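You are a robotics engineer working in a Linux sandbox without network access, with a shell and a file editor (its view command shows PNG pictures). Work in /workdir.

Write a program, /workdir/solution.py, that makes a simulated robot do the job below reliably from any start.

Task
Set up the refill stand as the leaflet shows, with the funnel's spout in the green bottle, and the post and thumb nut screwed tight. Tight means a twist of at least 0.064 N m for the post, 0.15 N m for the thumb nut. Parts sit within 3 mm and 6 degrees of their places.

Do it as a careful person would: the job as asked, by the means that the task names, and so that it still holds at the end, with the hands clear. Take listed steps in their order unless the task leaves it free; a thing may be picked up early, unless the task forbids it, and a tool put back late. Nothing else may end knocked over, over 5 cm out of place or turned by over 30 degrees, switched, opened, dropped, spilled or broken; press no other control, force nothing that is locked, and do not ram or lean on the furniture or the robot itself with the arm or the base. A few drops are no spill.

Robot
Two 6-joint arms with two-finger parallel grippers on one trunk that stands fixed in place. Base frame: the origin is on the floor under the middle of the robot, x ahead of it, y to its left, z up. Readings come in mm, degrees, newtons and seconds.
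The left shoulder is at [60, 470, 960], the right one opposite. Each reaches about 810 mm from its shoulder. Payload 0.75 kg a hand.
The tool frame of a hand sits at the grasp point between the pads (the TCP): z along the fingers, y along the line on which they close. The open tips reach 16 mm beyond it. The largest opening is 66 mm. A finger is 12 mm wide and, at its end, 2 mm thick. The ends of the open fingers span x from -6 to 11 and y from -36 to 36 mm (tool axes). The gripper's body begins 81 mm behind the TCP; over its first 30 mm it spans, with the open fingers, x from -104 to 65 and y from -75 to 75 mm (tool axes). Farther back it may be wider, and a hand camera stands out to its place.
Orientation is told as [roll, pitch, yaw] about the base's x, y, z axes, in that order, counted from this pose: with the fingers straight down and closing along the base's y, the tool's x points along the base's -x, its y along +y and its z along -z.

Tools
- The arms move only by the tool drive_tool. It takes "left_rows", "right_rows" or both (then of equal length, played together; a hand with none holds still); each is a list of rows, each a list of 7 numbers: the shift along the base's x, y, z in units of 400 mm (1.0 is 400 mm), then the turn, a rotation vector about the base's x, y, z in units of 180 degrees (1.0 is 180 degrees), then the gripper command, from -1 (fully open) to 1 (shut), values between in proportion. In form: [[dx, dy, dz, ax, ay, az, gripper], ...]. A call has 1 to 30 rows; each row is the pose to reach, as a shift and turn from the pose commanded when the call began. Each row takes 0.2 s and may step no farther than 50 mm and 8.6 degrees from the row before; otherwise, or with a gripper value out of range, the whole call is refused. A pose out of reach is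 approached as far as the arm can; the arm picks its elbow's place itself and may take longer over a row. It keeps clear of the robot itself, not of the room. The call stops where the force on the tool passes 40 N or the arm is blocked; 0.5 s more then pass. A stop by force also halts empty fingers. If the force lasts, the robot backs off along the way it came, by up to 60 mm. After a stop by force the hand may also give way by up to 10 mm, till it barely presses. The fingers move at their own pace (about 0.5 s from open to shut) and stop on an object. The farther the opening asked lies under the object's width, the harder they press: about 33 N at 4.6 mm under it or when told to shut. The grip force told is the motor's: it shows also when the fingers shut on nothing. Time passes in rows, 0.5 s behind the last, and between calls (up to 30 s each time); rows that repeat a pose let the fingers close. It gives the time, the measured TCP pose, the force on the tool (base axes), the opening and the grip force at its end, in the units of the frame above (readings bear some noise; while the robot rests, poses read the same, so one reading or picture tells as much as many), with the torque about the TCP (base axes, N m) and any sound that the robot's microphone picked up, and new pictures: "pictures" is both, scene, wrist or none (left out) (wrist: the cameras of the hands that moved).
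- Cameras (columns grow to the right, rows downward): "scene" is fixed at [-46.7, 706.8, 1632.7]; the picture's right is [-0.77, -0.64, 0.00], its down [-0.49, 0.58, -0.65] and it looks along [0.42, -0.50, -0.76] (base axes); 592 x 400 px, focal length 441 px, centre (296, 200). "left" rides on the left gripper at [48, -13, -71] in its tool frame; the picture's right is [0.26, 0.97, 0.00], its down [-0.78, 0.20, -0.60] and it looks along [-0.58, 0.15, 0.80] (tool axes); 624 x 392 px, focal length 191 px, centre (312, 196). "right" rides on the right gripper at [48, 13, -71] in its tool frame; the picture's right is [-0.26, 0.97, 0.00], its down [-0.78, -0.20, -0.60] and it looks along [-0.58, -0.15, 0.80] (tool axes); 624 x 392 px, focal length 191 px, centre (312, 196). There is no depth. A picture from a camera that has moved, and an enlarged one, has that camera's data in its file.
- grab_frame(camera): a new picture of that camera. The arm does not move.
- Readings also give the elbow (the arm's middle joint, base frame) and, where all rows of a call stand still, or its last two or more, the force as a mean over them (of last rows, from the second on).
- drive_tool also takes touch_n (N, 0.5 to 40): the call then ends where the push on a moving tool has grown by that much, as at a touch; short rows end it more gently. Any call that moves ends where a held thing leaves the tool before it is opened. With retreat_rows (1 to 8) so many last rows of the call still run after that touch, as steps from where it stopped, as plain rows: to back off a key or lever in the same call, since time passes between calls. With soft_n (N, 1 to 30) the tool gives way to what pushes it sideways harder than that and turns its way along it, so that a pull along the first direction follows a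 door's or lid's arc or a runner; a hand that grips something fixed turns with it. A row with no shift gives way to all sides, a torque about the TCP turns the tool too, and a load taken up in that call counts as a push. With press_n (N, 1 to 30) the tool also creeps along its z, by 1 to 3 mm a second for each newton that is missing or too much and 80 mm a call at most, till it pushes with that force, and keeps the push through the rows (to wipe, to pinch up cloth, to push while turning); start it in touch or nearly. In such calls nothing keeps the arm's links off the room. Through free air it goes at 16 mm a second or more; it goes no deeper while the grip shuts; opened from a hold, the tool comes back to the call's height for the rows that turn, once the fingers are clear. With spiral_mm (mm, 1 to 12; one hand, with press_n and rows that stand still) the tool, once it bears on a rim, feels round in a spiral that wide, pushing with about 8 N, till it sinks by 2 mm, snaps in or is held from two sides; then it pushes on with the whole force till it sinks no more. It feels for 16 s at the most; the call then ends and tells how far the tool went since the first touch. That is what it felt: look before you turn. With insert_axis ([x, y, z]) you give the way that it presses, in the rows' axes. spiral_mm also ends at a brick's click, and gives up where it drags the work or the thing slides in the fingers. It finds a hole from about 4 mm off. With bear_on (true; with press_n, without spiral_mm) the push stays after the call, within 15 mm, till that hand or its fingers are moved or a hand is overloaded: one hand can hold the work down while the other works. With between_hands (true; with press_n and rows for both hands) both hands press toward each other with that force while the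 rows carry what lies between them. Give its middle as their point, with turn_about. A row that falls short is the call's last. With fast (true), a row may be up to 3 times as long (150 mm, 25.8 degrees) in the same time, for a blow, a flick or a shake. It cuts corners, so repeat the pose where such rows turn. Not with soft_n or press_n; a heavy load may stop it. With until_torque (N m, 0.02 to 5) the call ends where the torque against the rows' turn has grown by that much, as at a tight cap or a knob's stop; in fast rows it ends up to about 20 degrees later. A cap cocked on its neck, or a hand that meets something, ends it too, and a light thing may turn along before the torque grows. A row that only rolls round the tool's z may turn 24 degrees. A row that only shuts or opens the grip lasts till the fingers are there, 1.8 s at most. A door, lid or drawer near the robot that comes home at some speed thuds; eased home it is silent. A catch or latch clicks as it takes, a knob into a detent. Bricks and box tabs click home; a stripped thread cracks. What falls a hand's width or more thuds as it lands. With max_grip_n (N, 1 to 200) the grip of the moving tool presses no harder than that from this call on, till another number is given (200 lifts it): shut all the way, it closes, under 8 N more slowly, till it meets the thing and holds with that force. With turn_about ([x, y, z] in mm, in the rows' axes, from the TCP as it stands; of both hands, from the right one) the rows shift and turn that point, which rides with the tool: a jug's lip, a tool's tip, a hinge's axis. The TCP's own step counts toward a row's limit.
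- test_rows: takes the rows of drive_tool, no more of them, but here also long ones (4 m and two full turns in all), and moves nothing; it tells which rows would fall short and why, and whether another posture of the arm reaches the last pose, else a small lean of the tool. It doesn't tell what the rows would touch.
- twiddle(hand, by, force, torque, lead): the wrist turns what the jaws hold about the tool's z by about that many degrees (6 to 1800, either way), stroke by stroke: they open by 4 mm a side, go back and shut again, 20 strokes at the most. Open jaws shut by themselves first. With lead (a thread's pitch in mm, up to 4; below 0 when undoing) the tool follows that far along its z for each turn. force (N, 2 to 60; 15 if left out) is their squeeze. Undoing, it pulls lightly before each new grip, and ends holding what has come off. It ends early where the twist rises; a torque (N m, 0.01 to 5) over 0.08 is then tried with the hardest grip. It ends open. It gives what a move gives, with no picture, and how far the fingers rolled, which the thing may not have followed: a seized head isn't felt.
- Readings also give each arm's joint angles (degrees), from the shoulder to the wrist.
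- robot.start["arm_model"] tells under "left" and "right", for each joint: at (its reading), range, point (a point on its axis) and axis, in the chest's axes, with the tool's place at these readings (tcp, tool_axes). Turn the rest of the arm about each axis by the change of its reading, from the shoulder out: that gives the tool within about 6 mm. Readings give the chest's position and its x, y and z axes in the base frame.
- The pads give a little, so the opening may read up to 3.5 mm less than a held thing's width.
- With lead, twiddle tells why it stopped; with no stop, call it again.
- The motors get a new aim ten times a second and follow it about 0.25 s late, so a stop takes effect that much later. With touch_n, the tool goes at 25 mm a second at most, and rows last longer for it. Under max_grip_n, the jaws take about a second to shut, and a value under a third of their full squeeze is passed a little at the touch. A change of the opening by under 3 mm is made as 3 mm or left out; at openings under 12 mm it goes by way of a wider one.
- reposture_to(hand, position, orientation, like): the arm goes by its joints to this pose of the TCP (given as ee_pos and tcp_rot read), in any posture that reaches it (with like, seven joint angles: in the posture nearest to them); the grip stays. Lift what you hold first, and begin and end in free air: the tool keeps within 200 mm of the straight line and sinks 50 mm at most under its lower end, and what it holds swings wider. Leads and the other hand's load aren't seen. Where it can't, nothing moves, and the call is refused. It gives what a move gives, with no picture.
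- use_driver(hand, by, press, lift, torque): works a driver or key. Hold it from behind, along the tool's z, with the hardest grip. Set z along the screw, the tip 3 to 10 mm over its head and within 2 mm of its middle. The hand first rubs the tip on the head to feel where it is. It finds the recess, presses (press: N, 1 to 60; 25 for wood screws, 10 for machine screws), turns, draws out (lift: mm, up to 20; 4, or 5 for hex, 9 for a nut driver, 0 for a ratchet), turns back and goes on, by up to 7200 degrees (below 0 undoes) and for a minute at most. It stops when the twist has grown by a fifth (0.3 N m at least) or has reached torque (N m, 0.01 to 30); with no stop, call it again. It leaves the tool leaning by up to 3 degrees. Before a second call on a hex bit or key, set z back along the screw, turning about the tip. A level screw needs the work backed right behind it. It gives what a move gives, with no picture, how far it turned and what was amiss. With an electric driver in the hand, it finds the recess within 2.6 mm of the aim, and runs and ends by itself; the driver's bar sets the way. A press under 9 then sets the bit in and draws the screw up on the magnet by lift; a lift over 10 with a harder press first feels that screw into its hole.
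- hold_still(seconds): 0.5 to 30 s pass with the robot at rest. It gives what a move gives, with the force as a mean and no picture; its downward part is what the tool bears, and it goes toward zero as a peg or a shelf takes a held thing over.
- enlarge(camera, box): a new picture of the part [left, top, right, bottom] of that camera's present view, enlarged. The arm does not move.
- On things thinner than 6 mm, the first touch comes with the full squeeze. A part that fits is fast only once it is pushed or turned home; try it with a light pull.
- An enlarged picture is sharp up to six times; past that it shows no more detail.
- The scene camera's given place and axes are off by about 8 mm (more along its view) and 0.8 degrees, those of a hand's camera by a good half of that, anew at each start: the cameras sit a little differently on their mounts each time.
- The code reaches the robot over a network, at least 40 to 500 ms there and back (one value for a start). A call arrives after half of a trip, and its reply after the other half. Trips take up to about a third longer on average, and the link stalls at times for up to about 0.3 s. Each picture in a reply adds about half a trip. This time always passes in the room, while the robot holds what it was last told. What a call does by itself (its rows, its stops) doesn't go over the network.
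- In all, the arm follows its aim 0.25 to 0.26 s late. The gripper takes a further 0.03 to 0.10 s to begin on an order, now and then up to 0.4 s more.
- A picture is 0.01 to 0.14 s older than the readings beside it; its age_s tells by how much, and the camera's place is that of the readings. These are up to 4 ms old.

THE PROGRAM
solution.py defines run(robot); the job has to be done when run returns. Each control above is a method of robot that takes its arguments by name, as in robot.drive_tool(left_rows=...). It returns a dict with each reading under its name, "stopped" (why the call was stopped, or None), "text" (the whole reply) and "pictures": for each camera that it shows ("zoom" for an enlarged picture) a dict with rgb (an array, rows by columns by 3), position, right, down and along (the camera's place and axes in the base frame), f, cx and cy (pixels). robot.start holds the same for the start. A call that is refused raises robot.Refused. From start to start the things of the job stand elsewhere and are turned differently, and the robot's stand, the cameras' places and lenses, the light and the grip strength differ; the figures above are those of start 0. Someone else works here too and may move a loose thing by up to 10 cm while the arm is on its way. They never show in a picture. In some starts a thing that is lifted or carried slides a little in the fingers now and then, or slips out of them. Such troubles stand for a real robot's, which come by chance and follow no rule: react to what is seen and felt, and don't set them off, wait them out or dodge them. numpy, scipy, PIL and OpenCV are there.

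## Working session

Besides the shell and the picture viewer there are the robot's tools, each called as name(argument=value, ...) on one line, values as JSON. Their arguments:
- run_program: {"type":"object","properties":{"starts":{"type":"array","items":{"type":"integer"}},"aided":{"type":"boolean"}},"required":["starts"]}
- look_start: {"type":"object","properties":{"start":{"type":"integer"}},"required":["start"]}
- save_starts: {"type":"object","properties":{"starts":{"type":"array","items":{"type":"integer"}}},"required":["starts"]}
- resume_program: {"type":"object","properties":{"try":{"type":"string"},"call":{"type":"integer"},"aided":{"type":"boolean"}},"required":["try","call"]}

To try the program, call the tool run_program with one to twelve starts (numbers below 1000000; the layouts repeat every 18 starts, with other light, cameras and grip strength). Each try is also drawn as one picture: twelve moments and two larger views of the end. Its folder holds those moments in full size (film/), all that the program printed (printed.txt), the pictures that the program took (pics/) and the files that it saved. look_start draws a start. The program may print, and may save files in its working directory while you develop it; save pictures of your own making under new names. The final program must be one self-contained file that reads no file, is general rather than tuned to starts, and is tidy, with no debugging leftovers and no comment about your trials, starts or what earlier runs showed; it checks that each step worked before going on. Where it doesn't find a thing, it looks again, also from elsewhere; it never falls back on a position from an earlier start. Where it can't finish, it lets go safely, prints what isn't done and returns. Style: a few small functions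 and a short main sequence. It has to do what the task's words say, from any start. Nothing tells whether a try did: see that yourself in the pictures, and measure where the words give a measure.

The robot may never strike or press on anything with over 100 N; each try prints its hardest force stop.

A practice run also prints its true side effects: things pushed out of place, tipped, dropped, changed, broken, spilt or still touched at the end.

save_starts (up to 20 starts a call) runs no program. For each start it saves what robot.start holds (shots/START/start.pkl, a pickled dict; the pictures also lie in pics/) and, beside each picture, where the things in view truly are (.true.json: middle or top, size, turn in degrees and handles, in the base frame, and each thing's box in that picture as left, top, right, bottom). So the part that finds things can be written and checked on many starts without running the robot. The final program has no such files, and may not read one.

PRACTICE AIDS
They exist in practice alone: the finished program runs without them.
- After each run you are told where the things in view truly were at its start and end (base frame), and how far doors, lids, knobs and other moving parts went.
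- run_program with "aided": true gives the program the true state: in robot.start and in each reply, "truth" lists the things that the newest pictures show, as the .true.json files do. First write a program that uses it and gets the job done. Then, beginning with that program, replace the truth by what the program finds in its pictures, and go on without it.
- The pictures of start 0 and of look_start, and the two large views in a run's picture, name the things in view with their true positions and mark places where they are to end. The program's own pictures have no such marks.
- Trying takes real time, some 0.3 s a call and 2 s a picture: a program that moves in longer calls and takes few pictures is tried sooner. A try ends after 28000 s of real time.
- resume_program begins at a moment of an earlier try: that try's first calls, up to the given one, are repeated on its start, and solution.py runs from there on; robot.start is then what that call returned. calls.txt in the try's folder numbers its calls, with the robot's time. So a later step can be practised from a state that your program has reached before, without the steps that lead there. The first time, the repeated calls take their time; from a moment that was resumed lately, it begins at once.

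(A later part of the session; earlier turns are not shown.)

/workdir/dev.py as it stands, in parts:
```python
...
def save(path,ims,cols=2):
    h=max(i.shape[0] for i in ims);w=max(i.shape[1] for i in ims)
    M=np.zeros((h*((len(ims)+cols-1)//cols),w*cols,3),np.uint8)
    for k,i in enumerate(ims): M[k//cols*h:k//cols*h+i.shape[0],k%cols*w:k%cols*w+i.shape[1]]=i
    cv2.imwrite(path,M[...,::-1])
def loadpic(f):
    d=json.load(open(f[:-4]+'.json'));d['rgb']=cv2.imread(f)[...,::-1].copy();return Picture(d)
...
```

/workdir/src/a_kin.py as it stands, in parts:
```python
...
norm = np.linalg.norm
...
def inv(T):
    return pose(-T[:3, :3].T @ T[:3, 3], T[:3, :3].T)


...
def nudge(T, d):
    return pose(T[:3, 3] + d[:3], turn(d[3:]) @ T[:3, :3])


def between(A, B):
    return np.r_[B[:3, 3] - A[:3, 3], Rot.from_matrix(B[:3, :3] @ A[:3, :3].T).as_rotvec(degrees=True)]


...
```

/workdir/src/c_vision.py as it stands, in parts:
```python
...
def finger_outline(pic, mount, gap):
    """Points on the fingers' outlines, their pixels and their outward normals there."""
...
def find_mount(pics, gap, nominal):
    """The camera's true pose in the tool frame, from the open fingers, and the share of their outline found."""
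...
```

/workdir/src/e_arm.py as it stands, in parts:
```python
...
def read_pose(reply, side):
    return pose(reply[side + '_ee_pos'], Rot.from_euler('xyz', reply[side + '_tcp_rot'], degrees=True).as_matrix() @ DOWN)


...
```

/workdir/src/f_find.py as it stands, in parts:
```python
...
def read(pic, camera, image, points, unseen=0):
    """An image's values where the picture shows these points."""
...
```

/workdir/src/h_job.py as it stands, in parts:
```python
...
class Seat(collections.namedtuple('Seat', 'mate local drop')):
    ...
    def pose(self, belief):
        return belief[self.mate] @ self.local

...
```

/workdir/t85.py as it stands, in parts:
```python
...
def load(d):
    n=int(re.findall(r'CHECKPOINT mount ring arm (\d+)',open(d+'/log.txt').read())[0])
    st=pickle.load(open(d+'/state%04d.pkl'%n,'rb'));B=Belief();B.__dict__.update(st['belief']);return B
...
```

View /workdir/v/a.png

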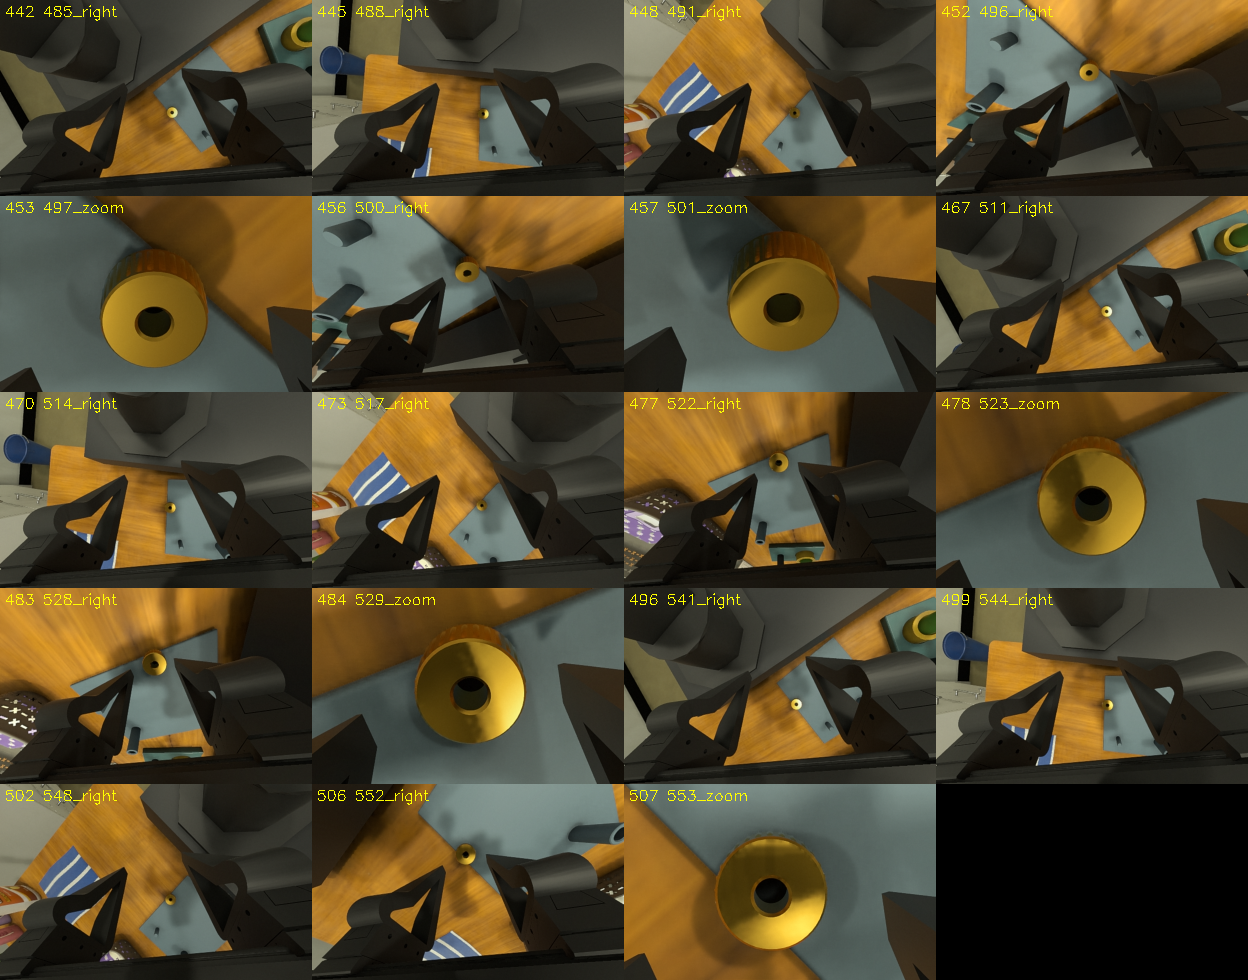

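```bash
cd /workdir; cat > t98.py <<'E'
import cv2,numpy as np,glob,os
def crop(f):
    im=cv2.imread(f);c=cv2.resize(im[0:170,250:420],(400,400),interpolation=cv2.INTER_CUBIC);c=np.clip(c*1.7,0,255).astype(np.uint8);cv2.putText(c,f.split('start')[1].replace('/pics/',' ')[:-4],(4,390),0,.6,(0,255,255),1);return c
A=[f'runs/063_start201/pics/{n}_left.png' for n in (606,622,641,713)]
fs=sorted(glob.glob('runs/062_start183/pics/*_left.png'),key=lambda f:int(os.path.basename(f).split('_')[0]));print([os.path.basename(f)[:-9] for f in fs])
B=[f for f in fs if 500<int(os.path.basename(f).split('_')[0])<700];B=[B[0],B[2],B[4],B[-3]]
cv2.imwrite('v/a.png',np.vstack([np.hstack([crop(f) for f in r]) for r in (A,B)]))
E
python3 t98.py
```

```text
['000', '008', '012', '015', '019', '023', '026', '334', '338', '345', '350', '354', '367', '374', '379', '386', '393', '397', '401', '417', '423', '531', '536', '544', '563', '578', '596', '609', '623', '637', '653', '668', '698', '709', '715', '722', '727', '731', '757', '763', '819', '826', '834', '838', '842', '857', '863']
```

View /workdir/v/a.png

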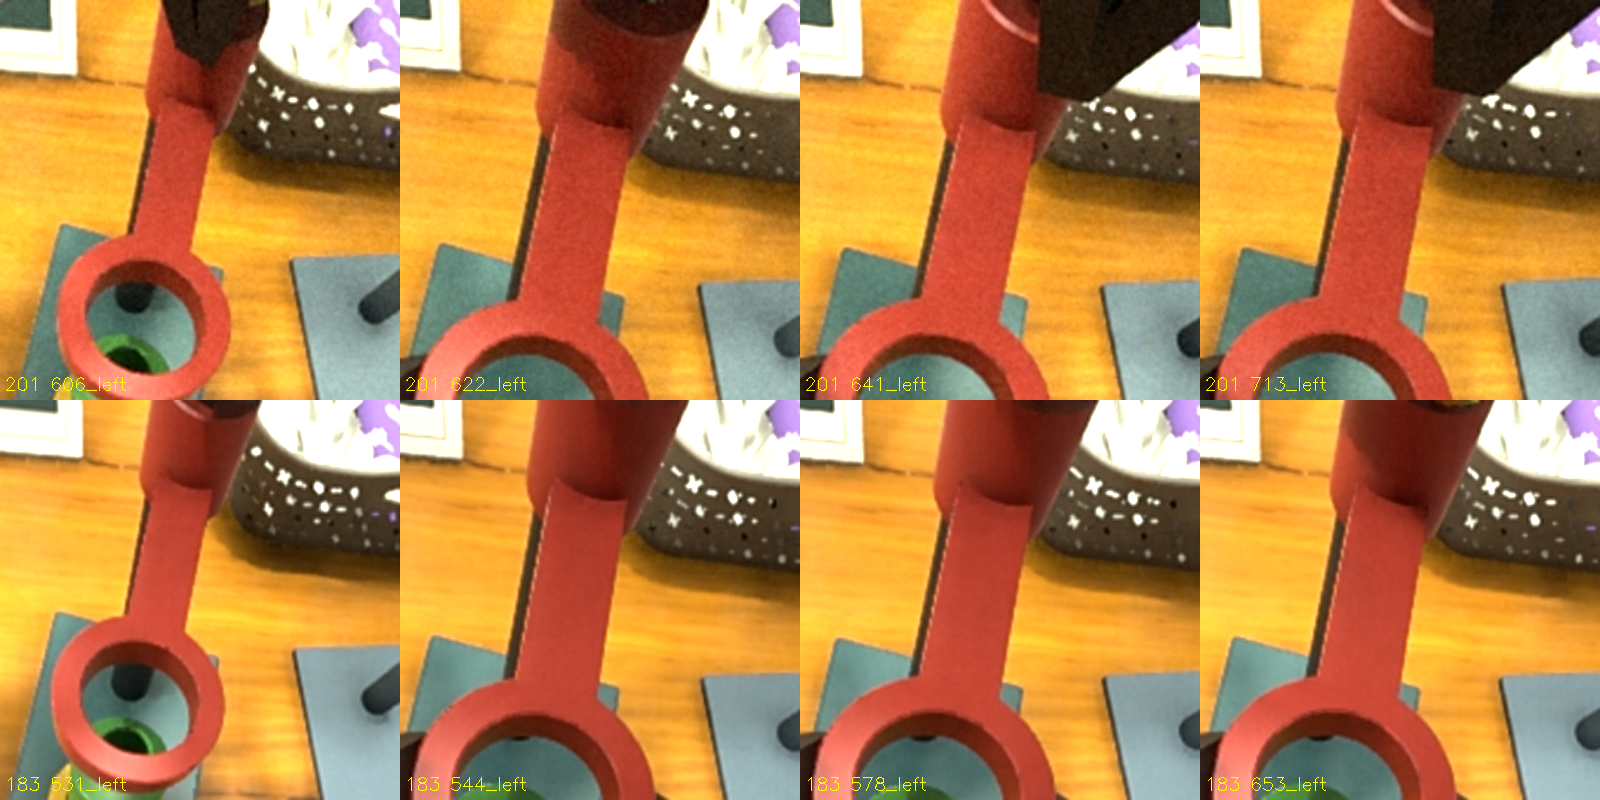

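```bash
cd /workdir; sed -n 175,211p src/e_arm.py; cat src/c_vision.py | sed -n 1,181p | grep -n -A48 "def finger_\|def mount\|FINGER_EDGES" | head -130; ls runs/063_start201/pics | head -20; cat runs/063_start201/pics/000_right.json
```

```text
    def travel(self, T, extra=()):
        if all(board in self.belief for board in BOARDS):
            return self.must(self.play(plan_way(self, T, extra)) and np.abs(between(self.tool, T)).max() < 35)
        if self.tool[2, 3] < 1000:
            self.must(self.line(shift(self.tool, (1040 - self.tool[2, 3]) * UP), mm=40))
        self.must(self.play(joint_steps(self.q, self.belief.motors_for(self.side, T))))

    def shots(self, *spots):
        """A wide picture and one enlarged on each spot, a (place, radius)."""
        self.pause()
        wide = Picture(self.robot.grab_frame(camera=self.side)['pictures'][self.side], self.side, self.q)
        pics, camera = [wide], self.belief.camera(wide)[0]
        for place, radius in spots:
            local = apply(inv(camera), place)
            half = np.clip(wide.f * radius / max(local[2], 1), 33, 130) * wide.size / wide.size[1]
            centre = np.clip(wide.pixels(local), half, wide.size - half)
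            corners = [int(v) for v in np.r_[centre - half, centre + half]]
            pics.append(Picture(self.robot.enlarge(camera=self.side, box=corners)['pictures']['zoom'], self.side, self.q))
        return pics

    def pictures(self, *spots):
        return [pic.mask_fingers(self.belief.mount[self.side], self.gap) for pic in self.shots(*spots)]

    def look(self, *spots):
        """Updates the belief from new pictures; gives how well each thing in view looks as it should."""
        self.pics = self.pictures(*spots)
        self.belief.age(self.side)
        return observe(self.belief, self.pics, [n for n in self.belief.anchor if n != 'leaflet'])

    def calibrate(self):
        """Finds, once, how the camera sits on the hand."""
        if not self.calibrated:
            pics = self.shots((self.tool[:3, 3], 45))
            self.belief.mount[self.side], found = find_mount(pics, self.gap, self.belief.mount[self.side])
            self.calibrated = found > 0.7


148:def finger_outline(pic, mount, gap):
149-    """Points on the fingers' outlines, their pixels and their outward normals there."""
150-    line = np.repeat([0, 1, 2], (30, 8, 20))
151-    share = np.r_[np.linspace(.06, .94, 30), np.linspace(.2, .8, 8), np.linspace(.08, .92, 20)][:, None]
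152:    run = (FINGER_EDGES[:, 1] - FINGER_EDGES[:, 0])[line]
153-    outward = np.array([(-.3, -1, 0), (0, -.5, 1), (1, 1, 0)])[line]
154-    P, run, outward = (np.vstack([v * [1, -1, 1], v])
155:                       for v in (FINGER_EDGES[line, 0] + run * share + [0, gap / 2, 0], run, outward))
156-    uv, ahead, out = (pic.pixels(apply(inv(mount), P + d)) for d in (0, run / 100, outward))
157-    normal = (ahead - uv)[:, ::-1] * [1, -1]
158-    return P, uv, normal * (np.sign((normal * (out - uv)).sum(1)) / norm(normal, axis=1))[:, None]
159-
160-
161-def find_mount(pics, gap, nominal):
162-    """The camera's true pose in the tool frame, from the open fingers, and the share of their outline found."""
163-    P, _, normal = finger_outline(pics[0], nominal, gap)
164-    shifts = np.mgrid[-12:13, -12:13, -12:13].reshape(3, -1).T
165-    uv, grey = pics[0].pixels(apply(inv(nominal), P - shifts[:, None])), pics[0].soft.mean(2)
166-    contrast = sample(grey, uv + 2 * normal) - sample(grey, uv - 2 * normal)
167-    d = np.r_[shifts[np.clip(contrast, -25, 25).sum(1).argmax()], 0., 0, 0]
168-    for width in (1., .6, .4, .3, .2, .2):
169-        seen = []
170-        for pic in pics:
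171-            P, uv, normal = finger_outline(pic, nudge(nominal, d), gap)
172-            offset, w = pic.peaks(uv, normal, 20)
173-            w = w * np.exp(-0.5 * (offset / np.hypot(width * pic.f / 90, 0.7)) ** 2)
174-            ok, place = w.sum(1) > 0.2, (uv * normal).sum(1) + (w * offset).sum(1) / (w.sum(1) + 1e-9)
175-            seen.append((pic, P[ok], normal[ok], place[ok]))
176-        d = least_squares(lambda v: np.concatenate([v / [3, 3, 3, .3, .3, .3]] + [
177-            (pic.pixels(apply(inv(nudge(nominal, v)), P)) * n).sum(1) - at for pic, P, n, at in seen]),
178-            d, loss='soft_l1').x
179-    return nudge(nominal, d), len(seen[0][1]) / len(uv)
180-
181-
000_left.json
000_left.png
000_right.json
000_right.png
000_scene.json
000_scene.png
008_left.json
008_left.png
009_zoom.json
009_zoom.png
012_left.json
012_left.png
015_left.json
015_left.png
019_left.json
019_left.png
022_left.json
022_left.png
026_left.json
026_left.png
{"position": [412.3, -366.3, 1081.7], "right": [0.2544, 0.967, -0.0071], "down": [0.7848, -0.2022, 0.5859], "along": [0.5652, -0.1545, -0.8103], "f": 190.8, "cx": 312.0, "cy": 196.0, "age_s": 0.043}
```

```bash
cd /workdir; sed -n 1,100p src/d_belief.py
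```

```text
# ---------------------------------------------------------------- where the things and the hands truly are

LIKE, SURE = 0.45, 0.62
WANDER = np.array([.6, .6, .6, .13, .13, .13])
ARM_SPREAD = np.r_[1.5, 1.5, 1.5, 3.5, 2, 4, .4, 1.5, 2.5, 2.5, 6, 6, 5, .4, .4, 1.5, WANDER]


def true_tool(side, motors, errors):
    """The tool's pose at these motor angles, and how it moves with the arm's errors.

    The errors are the joints' offsets, their sag, the base's shift and lean, the hand's length and a local rest."""
    load = jacobian(side, motors)[1]
    q = motors + errors[:6] + load * np.r_[0, errors[6:10], 0]
    J, T = jacobian(side, q)[0], forward(side, q)
    base = carry(np.eye(6)[:, :5], T[:3, 3] - SHOULDER[side])
    B = np.c_[J, (J * load)[:, 1:5], base, np.r_[T[:3, 2], 0, 0, 0], np.eye(6)]
    return nudge(T, B[:, 10:] @ errors[10:]), B


class Belief:
    """A Kalman filter over both arms' errors and the poses of all things; a thing may ride on a hand or a thing."""

    def __init__(self):
        spreads = {**{side: ARM_SPREAD for side in SHOULDER}, **{name: np.ones(6) for name in SHAPES}}
        ends = np.cumsum([len(s) for s in spreads.values()])
        self.slot = {name: np.arange(end - len(s), end) for (name, s), end in zip(spreads.items(), ends)}
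        self.x, self.P = np.zeros(ends[-1]), np.diag(np.concatenate(list(spreads.values())) ** 2)
        self.anchor, self.motors, self.mount, self.looked_at = {}, {}, {}, {}

    def __contains__(self, name):
        return name in SHOULDER or name in self.anchor and self.anchor[name][0] in (None, *SHOULDER, *self.anchor)

    def __getitem__(self, name):
        return self.locate(name)[0]

    def world(self):
        return {name: self[name] for name in self.anchor if name in self}

    def locate(self, name, motors=None):
        """The pose of a thing or a hand, and how it moves with the state."""
        J, k = np.zeros((6, len(self.x))), self.slot[name]
        if name in SHOULDER:
            T, J[:, k] = true_tool(name, self.motors[name] if motors is None else motors, self.x[k])
            return T, J
        if name not in self.anchor:
            raise Trouble('the %s is not found' % name, name)
        parent, local = self.anchor[name]
        base, J = self.locate(parent) if parent else (np.eye(4), J)
        T = base @ nudge(local, self.x[k])
        J = carry(J, T[:3, 3] - base[:3, 3])
        J[:, k] = np.kron(np.eye(2), base[:3, :3])
        return T, J

    def family(self, name):
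        """A thing and all that ride on it."""
        return [name] + [n for n, (parent, _) in self.anchor.items() if parent == name]

    def camera(self, pic):
        (T, J), mount = self.locate(pic.side, pic.motors), self.mount[pic.side]
        return T @ mount, carry(J, T[:3, :3] @ mount[:3, 3])

    def put(self, name, T, spread, parent=None):
        """Starts a thing anew at T; the spread is along and about its parent's axes."""
        k = self.slot[name]
        self.anchor[name] = parent, inv(self[parent]) @ T if parent else T
        self.x[k] = self.P[k] = self.P[:, k] = 0
        self.loosen(name, spread)

    def move(self, name, T):
        """Moves a thing, and what rides on it, without changing how sure its pose is."""
        parent, local = self.anchor[name]
        self.x[self.slot[name]] = between(local, inv(self[parent]) @ T if parent else T)

    def strays(self, name, spread):
        """The six ways in which a thing may stray by this spread; in a hand, it turns about the pads."""
        parent, local = self.anchor.get(name, (None, None))
        return carry(np.diag(spread), local[:3, 3] - 8 * UP if parent in SHOULDER else np.zeros(3))

    def loosen(self, name, spread):
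        k, ways = self.slot[name][-6:], self.strays(name, spread)
        self.P[np.ix_(k, k)] += ways @ ways.T

    def state(self):
        return self.x.copy(), self.P.copy(), dict(self.anchor)

    def restore(self, state):
        self.x, self.P, self.anchor = state[0].copy(), state[1].copy(), dict(state[2])

    def pin(self):
        """No picture tells where the whole scene is along the floor; ties that to the right arm's base as it is now."""
        k = self.slot['right'][[0, 10, 11]]
        self.P -= self.P[:, k] @ np.linalg.solve(self.P[np.ix_(k, k)] + np.diag([.01, .1, .1]) ** 2, self.P[k])

    def age(self, side):
        """Lets an arm's local error wander by as much as the arm has moved since its last look."""
        k, moved = self.slot[side][-6:], norm(self.motors[side] - self.looked_at.get(side, 0))
        kept = 0.97 * np.exp(-moved / 50)
        self.x[k] *= kept
        self.P[k] *= kept
        self.P[:, k] *= kept
```

```bash
cd /workdir; export OMP_NUM_THREADS=1; sed -n 1,60p src/c_vision.py; cat > t99.py <<'E'
from dev import *
import os
def nominal(side):
    s=1 if side=='right' else -1
    R=np.column_stack([[-.26*s,.97,0],[-.78,-.2*s,-.6],[-.58,-.15*s,.8]]);U,_,V=np.linalg.svd(R)
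    return pose([48,13*s,-71],U@V)
def pairs(d,side):
    fs=sorted(glob.glob(d+'/pics/*.png'),key=lambda f:int(os.path.basename(f).split('_')[0]))
    out=[]
    for a,b in zip(fs,fs[1:]):
        n=int(os.path.basename(a).split('_')[0])
        if 0<n<62 and a.endswith(side+'.png') and 'zoom' in b: out.append((a,b))
    return out
if __name__=='__main__':
  for d in sorted(glob.glob('runs/06[23]_start*')):
    for side in ('right','left'):
        m=nominal(side);txt=''
        for a,b in pairs(d,side)[:4]:
            m,found=find_mount([loadpic(a),loadpic(b)],65.9,m)
            txt+=' | %s %s %.2f'%(os.path.basename(a)[:3],between(nominal(side),m).round(1),found)
            if found>0.7: break
        print(d[5:],side,txt)
E
python3 t99.py; ls runs/063_start201/pics/*.png | sed 's/.*\///' | head -24 | tr '\n' ' '
```

```text
# ---------------------------------------------------------------- edges in pictures

def lathe_edges(profile, eye, step):
    run = np.diff(profile, axis=0)
    length = norm(run, axis=1)
    normal = run[:, ::-1] * [1, -1] / length[:, None]
    away, toward = np.hypot(eye[0], eye[1]) + 1e-6, np.arctan2(eye[1], eye[0])
    out = []
    for k, (r, z) in enumerate(profile):
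        a = np.linspace(0, 2 * np.pi, max(10, int(2 * np.pi * r / step)) * (r > 0), endpoint=False)
        sides = normal[max(k - 1, 0):k + 1]
        facing = np.outer(away * np.cos(a - toward) - r, sides[:, 0]) + (eye[2] - z) * sides[:, 1] > 0
        outline = facing[:, 0] != facing[:, -1]
        keep = outline | (facing.all(1) & (sides[0] @ sides[-1] < 0.9))
        c, s, (wide, high) = np.cos(a[keep]), np.sin(a[keep]), sides.mean(0) * 0.2
        out.append(np.c_[r * c, r * s, z + 0 * c, -s, c, 0 * c, wide * c, wide * s, high + 0 * c, outline[keep]])
    for k, (nr, nz) in enumerate(normal):
        c = (nr * profile[k, 0] + nz * (profile[k, 1] - eye[2])) / (nr * away) if nr > 0.05 else 2
        if abs(c) < 1:
            n = int(length[k] / step) + 1
            r, z = (profile[k] + np.outer((np.arange(n) + 0.5) / n, run[k])).T
            for a in toward + np.arccos(c) * np.array([-1, 1]):
                radial = np.array([np.cos(a), np.sin(a), 0])
                rest = np.r_[(radial * run[k, 0] + UP * run[k, 1]) / length[k], (radial * nr + UP * nz) * 0.2, 1]
                out.append(np.c_[np.outer(r, radial) + np.outer(z, UP), np.tile(rest, (n, 1))])
    return np.vstack(out)


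def box_edges(corners, bevel, eye, step):
    out = [np.zeros((0, 10))]
    for along, a, b in itertools.product(range(3), (0, 1), (0, 1)):
        i, j = (along + 1) % 3, (along + 2) % 3
        p, sign, bulge = np.zeros((3, 3))
        sign[i], sign[j], p[i], p[j] = 2 * a - 1, 2 * b - 1, corners[a, i], corners[b, j]
        p -= sign * bevel
        sight = (eye - p) * sign
        if (sight[i] > 0) != (sight[j] > 0):
            lo, hi = corners[:, along] + [bevel + 1, -bevel - 1]
            n = int(abs(hi - lo) / step) + 1
            bulge[i], bulge[j] = abs(sight[j]), abs(sight[i])
            points = np.tile(p + sign * bulge * bevel / norm(bulge), (n, 1))
            points[:, along] = lo + (hi - lo) * (np.arange(n) + 0.5) / n
            out.append(np.c_[points, np.tile(np.r_[np.eye(3)[along], sign * 0.8, 1], (n, 1))])
    return np.vstack(out)


def edges(name, eye, step):
    """A thing's edges as seen from eye. A row holds a point, its tangent, a hair outward and 1 for an outline."""
    return np.vstack([lathe_edges(b, eye - a, step) + np.r_[a, np.zeros(7)] if kind == 'lathe'
                      else box_edges(a, b, eye, step) for kind, a, b in SHAPES[name]])


def lathe_hit(profile, eye, rays):
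    best = np.full(len(rays), np.inf)
    flat, cross = (rays[:, :2] ** 2).sum(1), rays[:, :2] @ eye[:2]
    near = np.nonzero(eye[:2] @ eye[:2] - cross ** 2 / flat < profile[:, 0].max() ** 2)[0]
    if len(near):
        flat, cross, dz = flat[near, None], cross[near, None], rays[near, 2:]
        (r0, z0), (widen, rise) = profile[:-1].T, np.diff(profile, axis=0).T
        rise = np.where(rise == 0, 0.01, rise)
000_left.png 000_right.png 000_scene.png 008_left.png 009_zoom.png 012_left.png 015_left.png 019_left.png 022_left.png 026_left.png 031_right.png 032_zoom.png 035_right.png 038_right.png 042_right.png 045_right.png 049_right.png 054_right.png 055_zoom.png 060_right.png 061_zoom.png 070_right.png 071_zoom.png 075_right.png Traceback (most recent call last):
  File "/workdir/t99.py", line 19, in <module>
    m,found=find_mount([loadpic(a),loadpic(b)],65.9,m)
                        ~~~~~~~^^^
  File "/workdir/dev.py", line 25, in loadpic
    d=json.load(open(f[:-4]+'.json'));d['rgb']=cv2.imread(f)[...,::-1].copy();return Picture(d)
                                                                                     ~~~~~~~^^^
TypeError: Picture.__init__() missing 2 required positional arguments: 'side' and 'motors'
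```

```bash
cd /workdir; export OMP_NUM_THREADS=1; sed -i 's/return Picture(d)$/return Picture(d,"right",None)/' dev.py; python3 t99.py; sed -n 84,147p src/c_vision.py
```

```text
062_start178 right  | 031 [-0.9 -0.3  3.1  0.4 -0.1  0.2] 1.00
062_start178 left  | 008 [ 5.4 -0.3 -2.7  0.4 -0.  -0.6] 0.99
062_start179 right  | 030 [-8.8 -1.6  8.4  0.   0.  -0.2] 1.00
062_start179 left  | 007 [-3.   5.   3.5  0.  -0.3 -0.4] 0.99
062_start180 right  | 031 [-5.4 -4.4  7.2  0.2 -0.2  0.2] 0.98
062_start180 left  | 008 [-1.8  0.1  1.   0.3 -0.1  0.1] 0.99
062_start181 right  | 031 [-8.2 -2.5 14.7 -0.2 -0.   0.5] 1.00
062_start181 left  | 008 [-0.5  0.2  6.2 -0.3 -0.1  0.1] 0.99
062_start182 right  | 031 [-1.6 -1.2 -2.9  0.5  0.   0.2] 0.99
062_start182 left  | 008 [-2.9  5.7  0.5  0.2  0.2 -0.3] 1.00
062_start183 right  | 031 [-1.2 -3.1  4.2  0.1 -0.3  0.3] 1.00
062_start183 left  | 008 [-2.2  3.7  2.2 -0.  -0.2 -0.4] 0.98
062_start184 right  | 031 [ 5.9 -4.2 -7.3  0.1  0.5  0.2] 0.99
062_start184 left  | 008 [-0.3 -0.1  2.4  0.1 -0.2 -0.2] 0.98
062_start185 right  | 031 [-1.5  5.   4.9  0.  -0.1  0. ] 1.00
062_start185 left  | 008 [ 3.1  3.4  0.7  0.5  0.1 -0.7] 1.00
062_start186 right  | 030 [ 0.8 -0.5  8.5  0.1  0.   0.2] 1.00
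062_start186 left  | 007 [-0.1  2.   5.6  0.1 -0.   0.1] 1.00
062_start187 right  | 029 [-1.5 -3.   5.9 -0.3 -0.1  0.3] 1.00
062_start187 left  | 007 [ 2.2  0.2 -0.1  0.4 -0.1 -0.4] 0.98
062_start188 right  | 032 [-3.1 -1.4  7.4  0.3 -0.3  0.4] 1.00
062_start188 left  | 009 [ 2.4  4.6  1.7 -0.3  0.2  0.1] 0.99
062_start189 right  | 031 [-5.9  2.2  5.1  0.1 -0.1  0.5] 0.99
062_start189 left  | 008 [ 1.8 -0.5  0.2  0.4  0.  -0.5] 1.00
063_start190 right  | 031 [ 0.6 -0.3 -0.2  0.5  0.1 -0. ] 0.97
063_start190 left  | 008 [-3.2 -1.7 -0.6  0.5 -0.1 -0.6] 0.98
063_start191 right  | 032 [ 3.5  0.3 -6.6  0.4  0.3 -0.2] 0.96
063_start191 left  | 009 [ 1.3  0.4 -4.4 -0.  -0.3  0. ] 0.97
063_start192 right  | 032 [ 0.6 -1.5  2.1 -0.2 -0.   0.3] 1.00
063_start192 left  | 008 [ 0.3  0.3 -2.   0.3  0.2 -0.2] 0.99
063_start193 right  | 031 [-4.6 -0.8  2.7 -0.1  0.  -0.2] 0.99
063_start193 left  | 009 [4.  0.5 1.  0.6 0.1 0.1] 0.99
063_start194 right  | 030 [ 0.9  8.2  2.5 -0.3 -0.1  0. ] 0.97
063_start194 left  | 007 [-2.6 -0.6 -0.   0.4 -0.2  0.1] 0.97
063_start195 right  | 030 [ 5.1  4.9  1.2 -0.1  0.   0.1] 1.00
063_start195 left  | 007 [ 1.4  1.4 -5.   0.3 -0.  -0.5] 1.00
063_start196 right  | 031 [ 0.2  0.6  4.8 -0.1  0.3  0.2] 0.99
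063_start196 left  | 009 [ 2.2 -1.1 -1.4  0.4 -0.2  0.1] 0.99
063_start197 right  | 030 [-6.7 -4.4  3.3  0.1 -0.6  0.3] 0.99
063_start197 left  | 007 [-3.5  4.1  5.6  0.2 -0.1 -0.4] 0.99
063_start198 right  | 033 [ 2.2 -1.5 -1.5  0.3  0.3  0.2] 0.99
063_start198 left  | 010 [ 2.6  0.7 -8.   0.4 -0.2 -0.4] 0.99
063_start199 right  | 030 [-4.6 -7.3  1.   0.4 -0.   0.2] 1.00
063_start199 left  | 007 [ 1.4 -1.2 -1.   0.   0.1 -0.2] 0.99
063_start200 right  | 031 [ 0.9 -0.3 -1.   0.3  0.  -0.2] 0.99
063_start200 left  | 008 [ 1.5  0.5  1.3 -0.1  0.1 -0.1] 1.00
063_start201 right  | 031 [  1.3   3.  -11.5  -0.   -0.2   0. ] 0.97
063_start201 left  | 008 [ 2.4  3.4  1.5  0.5  0.1 -0.7] 0.98
    return best


def sample(image, uv):
    uv = uv.astype(np.float32)
    return cv2.remap(image, uv[..., 0], uv[..., 1], cv2.INTER_LINEAR, borderMode=cv2.BORDER_REPLICATE)


class Picture:
    """A hand camera's picture, with the motor angles at which it was taken."""

    def __init__(self, shot, side, motors):
        self.rgb, self.side, self.motors = shot['rgb'], side, motors
        self.soft = cv2.GaussianBlur(np.sqrt(self.rgb.astype(np.float32) + 6) * 16, (0, 0), 0.7)
        self.f, self.centre = shot['f'], np.array([shot['cx'], shot['cy']]) - 0.5
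        self.size = np.array(self.rgb.shape[1::-1])
        self.free, self.shares = np.ones(self.rgb.shape[:2], np.uint8), None

    def pixels(self, local):
        return self.centre + self.f * local[..., :2] / np.maximum(local[..., 2:], 1e-3)

    def shows(self, uv, margin=3):
        inside = ((uv > margin) & (uv < self.size - 1 - margin)).all(-1)
        at = np.clip(uv, 0, self.size - 1).round().astype(int)
        return inside & (self.free[at[..., 1], at[..., 0]] > 0)

    def mask_fingers(self, mount, gap):
        for side, hull in itertools.product((-1, 1), FINGER):
            uv = self.pixels(apply(inv(mount), (hull + [0, gap / 2, 0]) * [1, side, 1]))
            cv2.fillConvexPoly(self.free, cv2.convexHull(np.clip(uv, -2e4, 2e4).round().astype(np.int32)), 0)
        self.free = cv2.erode(self.free, np.ones((3, 3), np.uint8), iterations=2 + int(self.f / 300))
        return self

    def peaks(self, uv, normal, reach):
        """Where, within reach pixels across each edge point, the colour steps, and how clearly; a mesh counts little."""
        line = uv[:, None] + normal[:, None] * np.arange(-reach - 1, reach + 2)[:, None]
        along = normal[:, None, ::-1] * [1, -1] * (2.5 if self.f > 330 else 1)
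        colour = sum(sample(self.soft, line + k * along) for k in range(-2, 3)) / 5
        step = colour[:, 2:] - colour[:, :-2]
        grey = step.mean(2, keepdims=True)
        strength = np.sqrt(grey[..., 0] ** 2 + 2 * ((step - grey) ** 2).sum(2)) * self.shows(line[:, 1:-1], 1)
        a, b, c = strength[:, :-2], strength[:, 1:-1], strength[:, 2:]
        peak = (b > a) & (b >= c) & (a > 0) & (c > 0)
        offset = np.arange(1 - reach, reach) + 0.5 * (a - c) / np.minimum(a - 2 * b + c, -1e-6) * peak
        weight = peak * np.clip((b - 2.5) / 10, 0, 1) * (0.6 + 0.4 * np.minimum(b / 60, 1))
        crowd = cv2.boxFilter(weight, -1, (25, 1), normalize=False, borderType=cv2.BORDER_CONSTANT)
        return offset, weight / np.maximum(1, crowd / 2.7) ** 3


def visible_edges(pic, camera, name, world):
    """The edges of a thing that a picture should show, and their normals in it; world holds all poses."""
    T, eye = world[name], camera[:3, 3]
    e = edges(name, apply(inv(T), eye), max(0.6, 4 * norm(eye - apply(T, SKIN[name].mean(0))) / pic.f))
    local = inv(camera) @ T
    p = apply(local, e[:, :3])
    e = e[(p[:, 2] > 15) & pic.shows(pic.pixels(p))]
    for other in world:
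        if len(e):
            rays = apply(T, e[:, :3] + e[:, 6:9]) - eye
            e = e[first_hit(other, world[other], eye, rays) > 1 - 0.5 / norm(rays, axis=1)]
    d = pic.pixels(apply(local, e[:, :3] + 0.1 * e[:, 3:6])) - pic.pixels(apply(local, e[:, :3]))
    return e, d[:, ::-1] * [1, -1] / (norm(d, axis=1, keepdims=True) + 1e-9)
```

```bash
cd /workdir; export OMP_NUM_THREADS=1; cat > t100.py <<'E'
from t99 import *
ims=[]
for d,fs in (('runs/063_start201',('031_right','032_zoom')),('runs/062_start183',('031_right','032_zoom'))):
    P=[loadpic(f'{d}/pics/{f}.png') for f in fs];m,found=find_mount(P,65.9,nominal('right'));print(P[0].f,P[1].f,between(nominal('right'),m),found)
    for p in P:
        im=cv2.resize(p.rgb,None,fx=1.3,fy=1.3)
        for uv in finger_outline(p,m,65.9)[1]: cv2.circle(im,tuple(((uv+.5)*1.3*16-8).round().astype(int).tolist()),18,(255,0,255),-1,cv2.LINE_AA,4)
        ims.append(im)
save('v/a.png',ims,2)
E
python3 t100.py
```

```text
190.8 369.7 [  1.32   2.98 -11.52  -0.04  -0.15   0.02] 0.9741379310344828
190.8 376.8 [-1.17 -3.08  4.24  0.14 -0.26  0.29] 1.0
```

View /workdir/v/a.png

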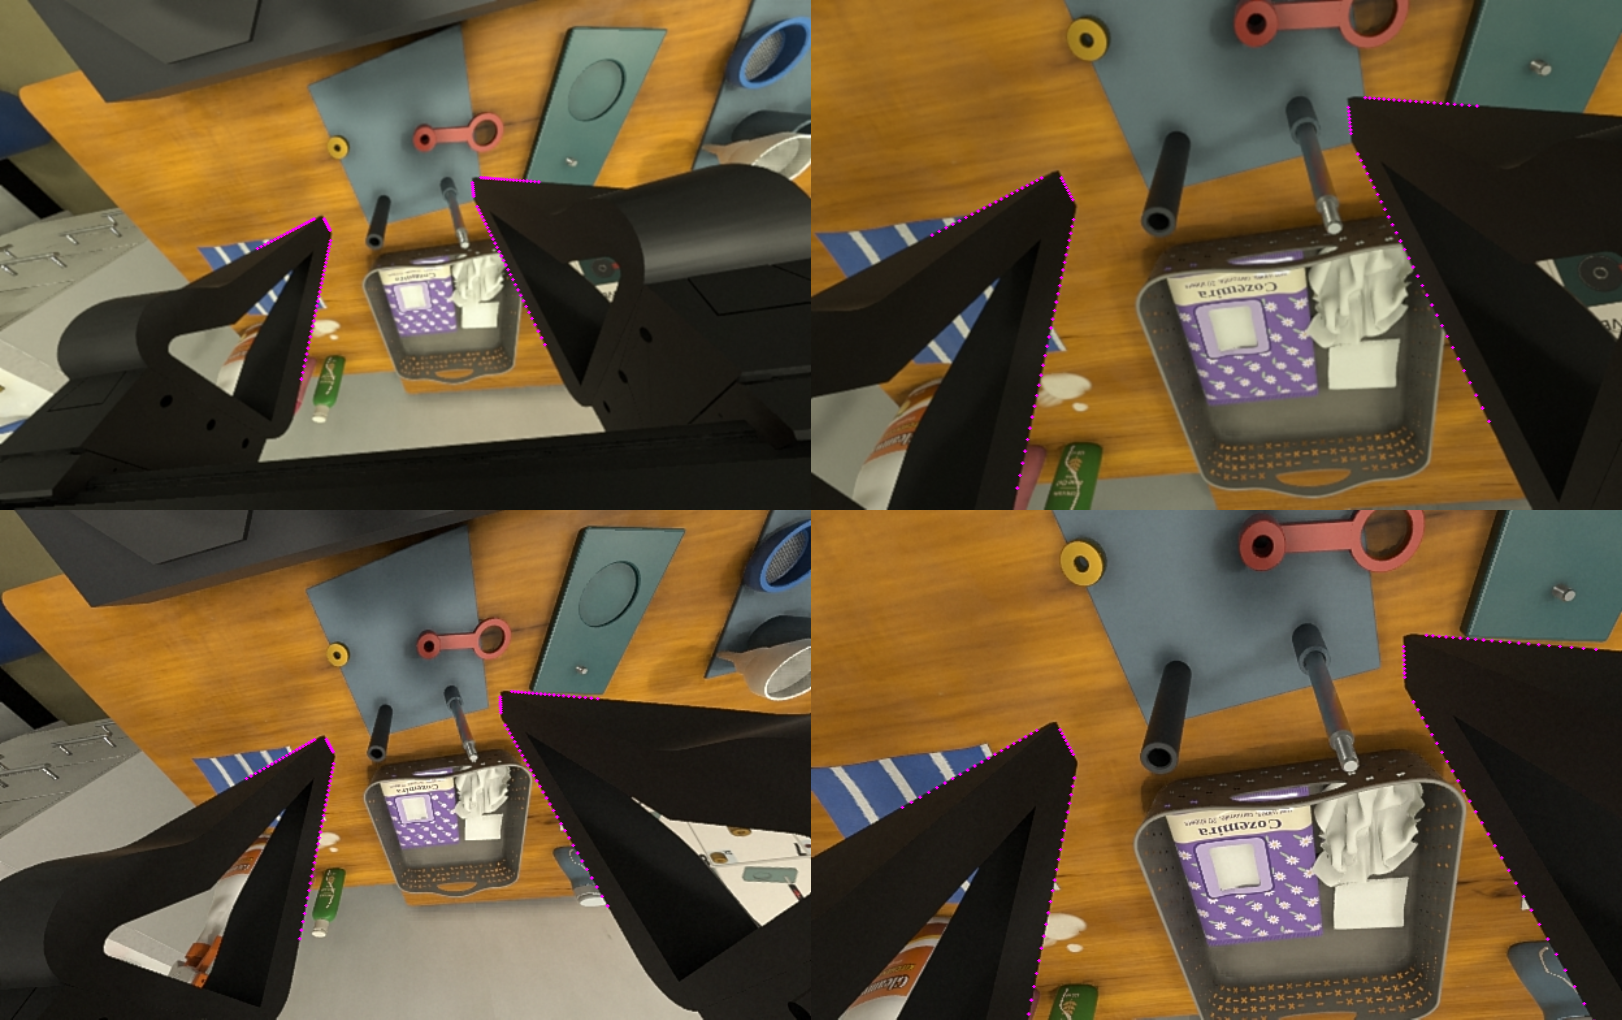

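save_starts(starts=[201])

```text
shots/201: start.pkl, pics/000_scene.true.json, pics/000_right.true.json, pics/000_left.true.json
```

```bash
cd /workdir; export OMP_NUM_THREADS=1; cat > t101.py <<'E'
from t99 import *
st=pickle.load(open('shots/201/start.pkl','rb'));side='right';shot=st['pictures'][side]
U,_,V=np.linalg.svd(np.column_stack([shot['right'],shot['down'],shot['along']]))
nom=inv(read_pose(st,side))@pose(shot['position'],U@V)
print('nominal vs text',between(nominal(side),nom),st['right_finger_gap'])
P=[loadpic(f'runs/063_start201/pics/{f}.png') for f in ('031_right','032_zoom')]
for gap in (65.7,65.8,65.9,66,66.1):
    m,found=find_mount(P,gap,nom);print(gap,between(nominal(side),m),found)
E
python3 t101.py
```

```text
nominal vs text [ 2.49  0.44  4.15 -0.07  0.16  0.23] 66.0
65.7 [  1.15   2.96 -11.21  -0.03  -0.12   0.03] 0.9827586206896551
65.8 [  1.22   2.98 -11.38  -0.03  -0.13   0.03] 0.9827586206896551
65.9 [-0.58 -1.5  -5.06 -0.34 -0.03 -1.16] 0.9224137931034483
66 [-0.51 -1.48 -5.23 -0.34 -0.03 -1.16] 0.9224137931034483
66.1 [-0.44 -1.46 -5.39 -0.34 -0.03 -1.15] 0.9224137931034483
```

```bash
cd /workdir; export OMP_NUM_THREADS=1; cat > t102.py <<'E'
from t99 import *
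for side in ('right','left'):
    D=[]
    for f in glob.glob('shots/*/start.pkl'):
        st=pickle.load(open(f,'rb'));shot=st['pictures'][side]
        U,_,V=np.linalg.svd(np.column_stack([shot['right'],shot['down'],shot['along']]))
        nom=inv(read_pose(st,side))@pose(shot['position'],U@V);d=between(nominal(side),nom);D.append(np.r_[d[:3]@nominal(side)[:3,:3],d[3:]])
    print(side,len(D),'given mount, camera axes: mean',np.mean(D,0),'sd',np.std(D,0))
    D=[]
    for d in sorted(glob.glob('runs/0[3-5]*_start*')):
        fs=sorted(glob.glob(d+'/state*.pkl'))
        if fs:
            m=pickle.load(open(fs[0],'rb'))['belief']['mount'][side];e=between(nominal(side),m);D.append(np.r_[e[:3]@nominal(side)[:3,:3],e[3:]])
    D=np.unique(np.round(D,1),axis=0);print('   fitted',len(D),'mean',np.mean(D,0),'sd',np.std(D,0),'max',np.abs(D-D.mean(0)).max(0))
E
python3 t102.py; grep -n -A4 "^def nudge\|^def between" src/a_kin.py
```

```text
right 19 given mount, camera axes: mean [-0.22 -0.53  0.38 -0.08  0.14  0.12] sd [0.37 0.99 0.42 0.06 0.06 0.05]
   fitted 74 mean [-0.04 -0.6  -1.03 -0.02 -0.    0.26] sd [2.74 2.44 5.38 0.24 0.25 0.23] max [ 6.16  7.   13.53  0.62  0.6   0.56]
left 19 given mount, camera axes: mean [ 0.17  0.37 -0.77  0.03  0.14 -0.12] sd [0.52 0.47 0.41 0.04 0.07 0.06]
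   fitted 79 mean [ 0.39  0.48 -1.11 -0.01 -0.01 -0.17] sd [2.83 2.36 5.34 0.27 0.27 0.26] max [ 6.01  7.78 12.21  0.71  0.79  0.77]
71:def nudge(T, d):
72-    return pose(T[:3, 3] + d[:3], turn(d[3:]) @ T[:3, :3])
73-
74-
75:def between(A, B):
76-    return np.r_[B[:3, 3] - A[:3, 3], Rot.from_matrix(B[:3, :3] @ A[:3, :3].T).as_rotvec(degrees=True)]
77-
78-
79-def carry(J, lever):
```

```bash
cd /workdir; export OMP_NUM_THREADS=1; cp src/c_vision.py old/c_vision_v13.py; cat > e.py <<'E'
from tools.sub import sub
sub('c',"shifts = np.mgrid[-12:13, -12:13, -12:13].reshape(3, -1).T","shifts = np.mgrid[-14:15, -14:15, -26:27:1.5].reshape(3, -1).T @ nominal[:3, :3].T")
E
python3 e.py; cat > t103.py <<'E'
from t99 import *
new=find_mount;G=dict(globals());exec(open('old/c_vision_v13.py').read(),G);old=G['find_mount']
rng=np.random.default_rng(0);bad={'old':0,'new':0};n=0;t0=time.time();errs=[];founds=[]
for d in sorted(glob.glob('runs/06[23]_start*')+glob.glob('runs/054_start*')+glob.glob('runs/05[69]_start*')):
    for side in ('right','left'):
        pr=pairs(d,side)
        if not pr: continue
        P=[loadpic(f) for f in pr[0]];ref,f0=new(P,65.9,nominal(side));founds.append(f0)
        for k in range(3):
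            off=rng.uniform(-1,1,3)*[10,10,20];nom=nudge(ref,np.r_[ref[:3,:3]@off,rng.normal(0,.3,3)]);n+=1
            for name,fn in (('old',old),('new',new)):
                m,f=fn(P,65.9,nom);e=norm(between(ref,m)[:3])
                if name=='new': errs.append(e)
                if e>1.5:
                    bad[name]+=1
                    if name=='new': print(d[5:],side,off.round(1),'err',between(ref,m).round(1),'%.2f/%.2f'%(f,f0))
print(n,bad,np.percentile(errs,[50,90,99]),'found min',min(founds),time.time()-t0)
E
python3 t103.py; python3 t101.py
```

```text
348 {'old': 66, 'new': 0} [0.1  0.19 0.3 ] found min 0.9568965517241379 254.47330927848816
nominal vs text [ 2.49  0.44  4.15 -0.07  0.16  0.23] 66.0
65.7 [  1.15   2.96 -11.21  -0.03  -0.12   0.03] 0.9827586206896551
65.8 [  1.22   2.98 -11.38  -0.03  -0.13   0.03] 0.9827586206896551
65.9 [  1.3    3.   -11.53  -0.03  -0.14   0.03] 0.9741379310344828
66 [  1.38   3.03 -11.69  -0.03  -0.14   0.03] 0.9741379310344828
66.1 [  1.46   3.06 -11.86  -0.03  -0.15   0.03] 0.9741379310344828
```

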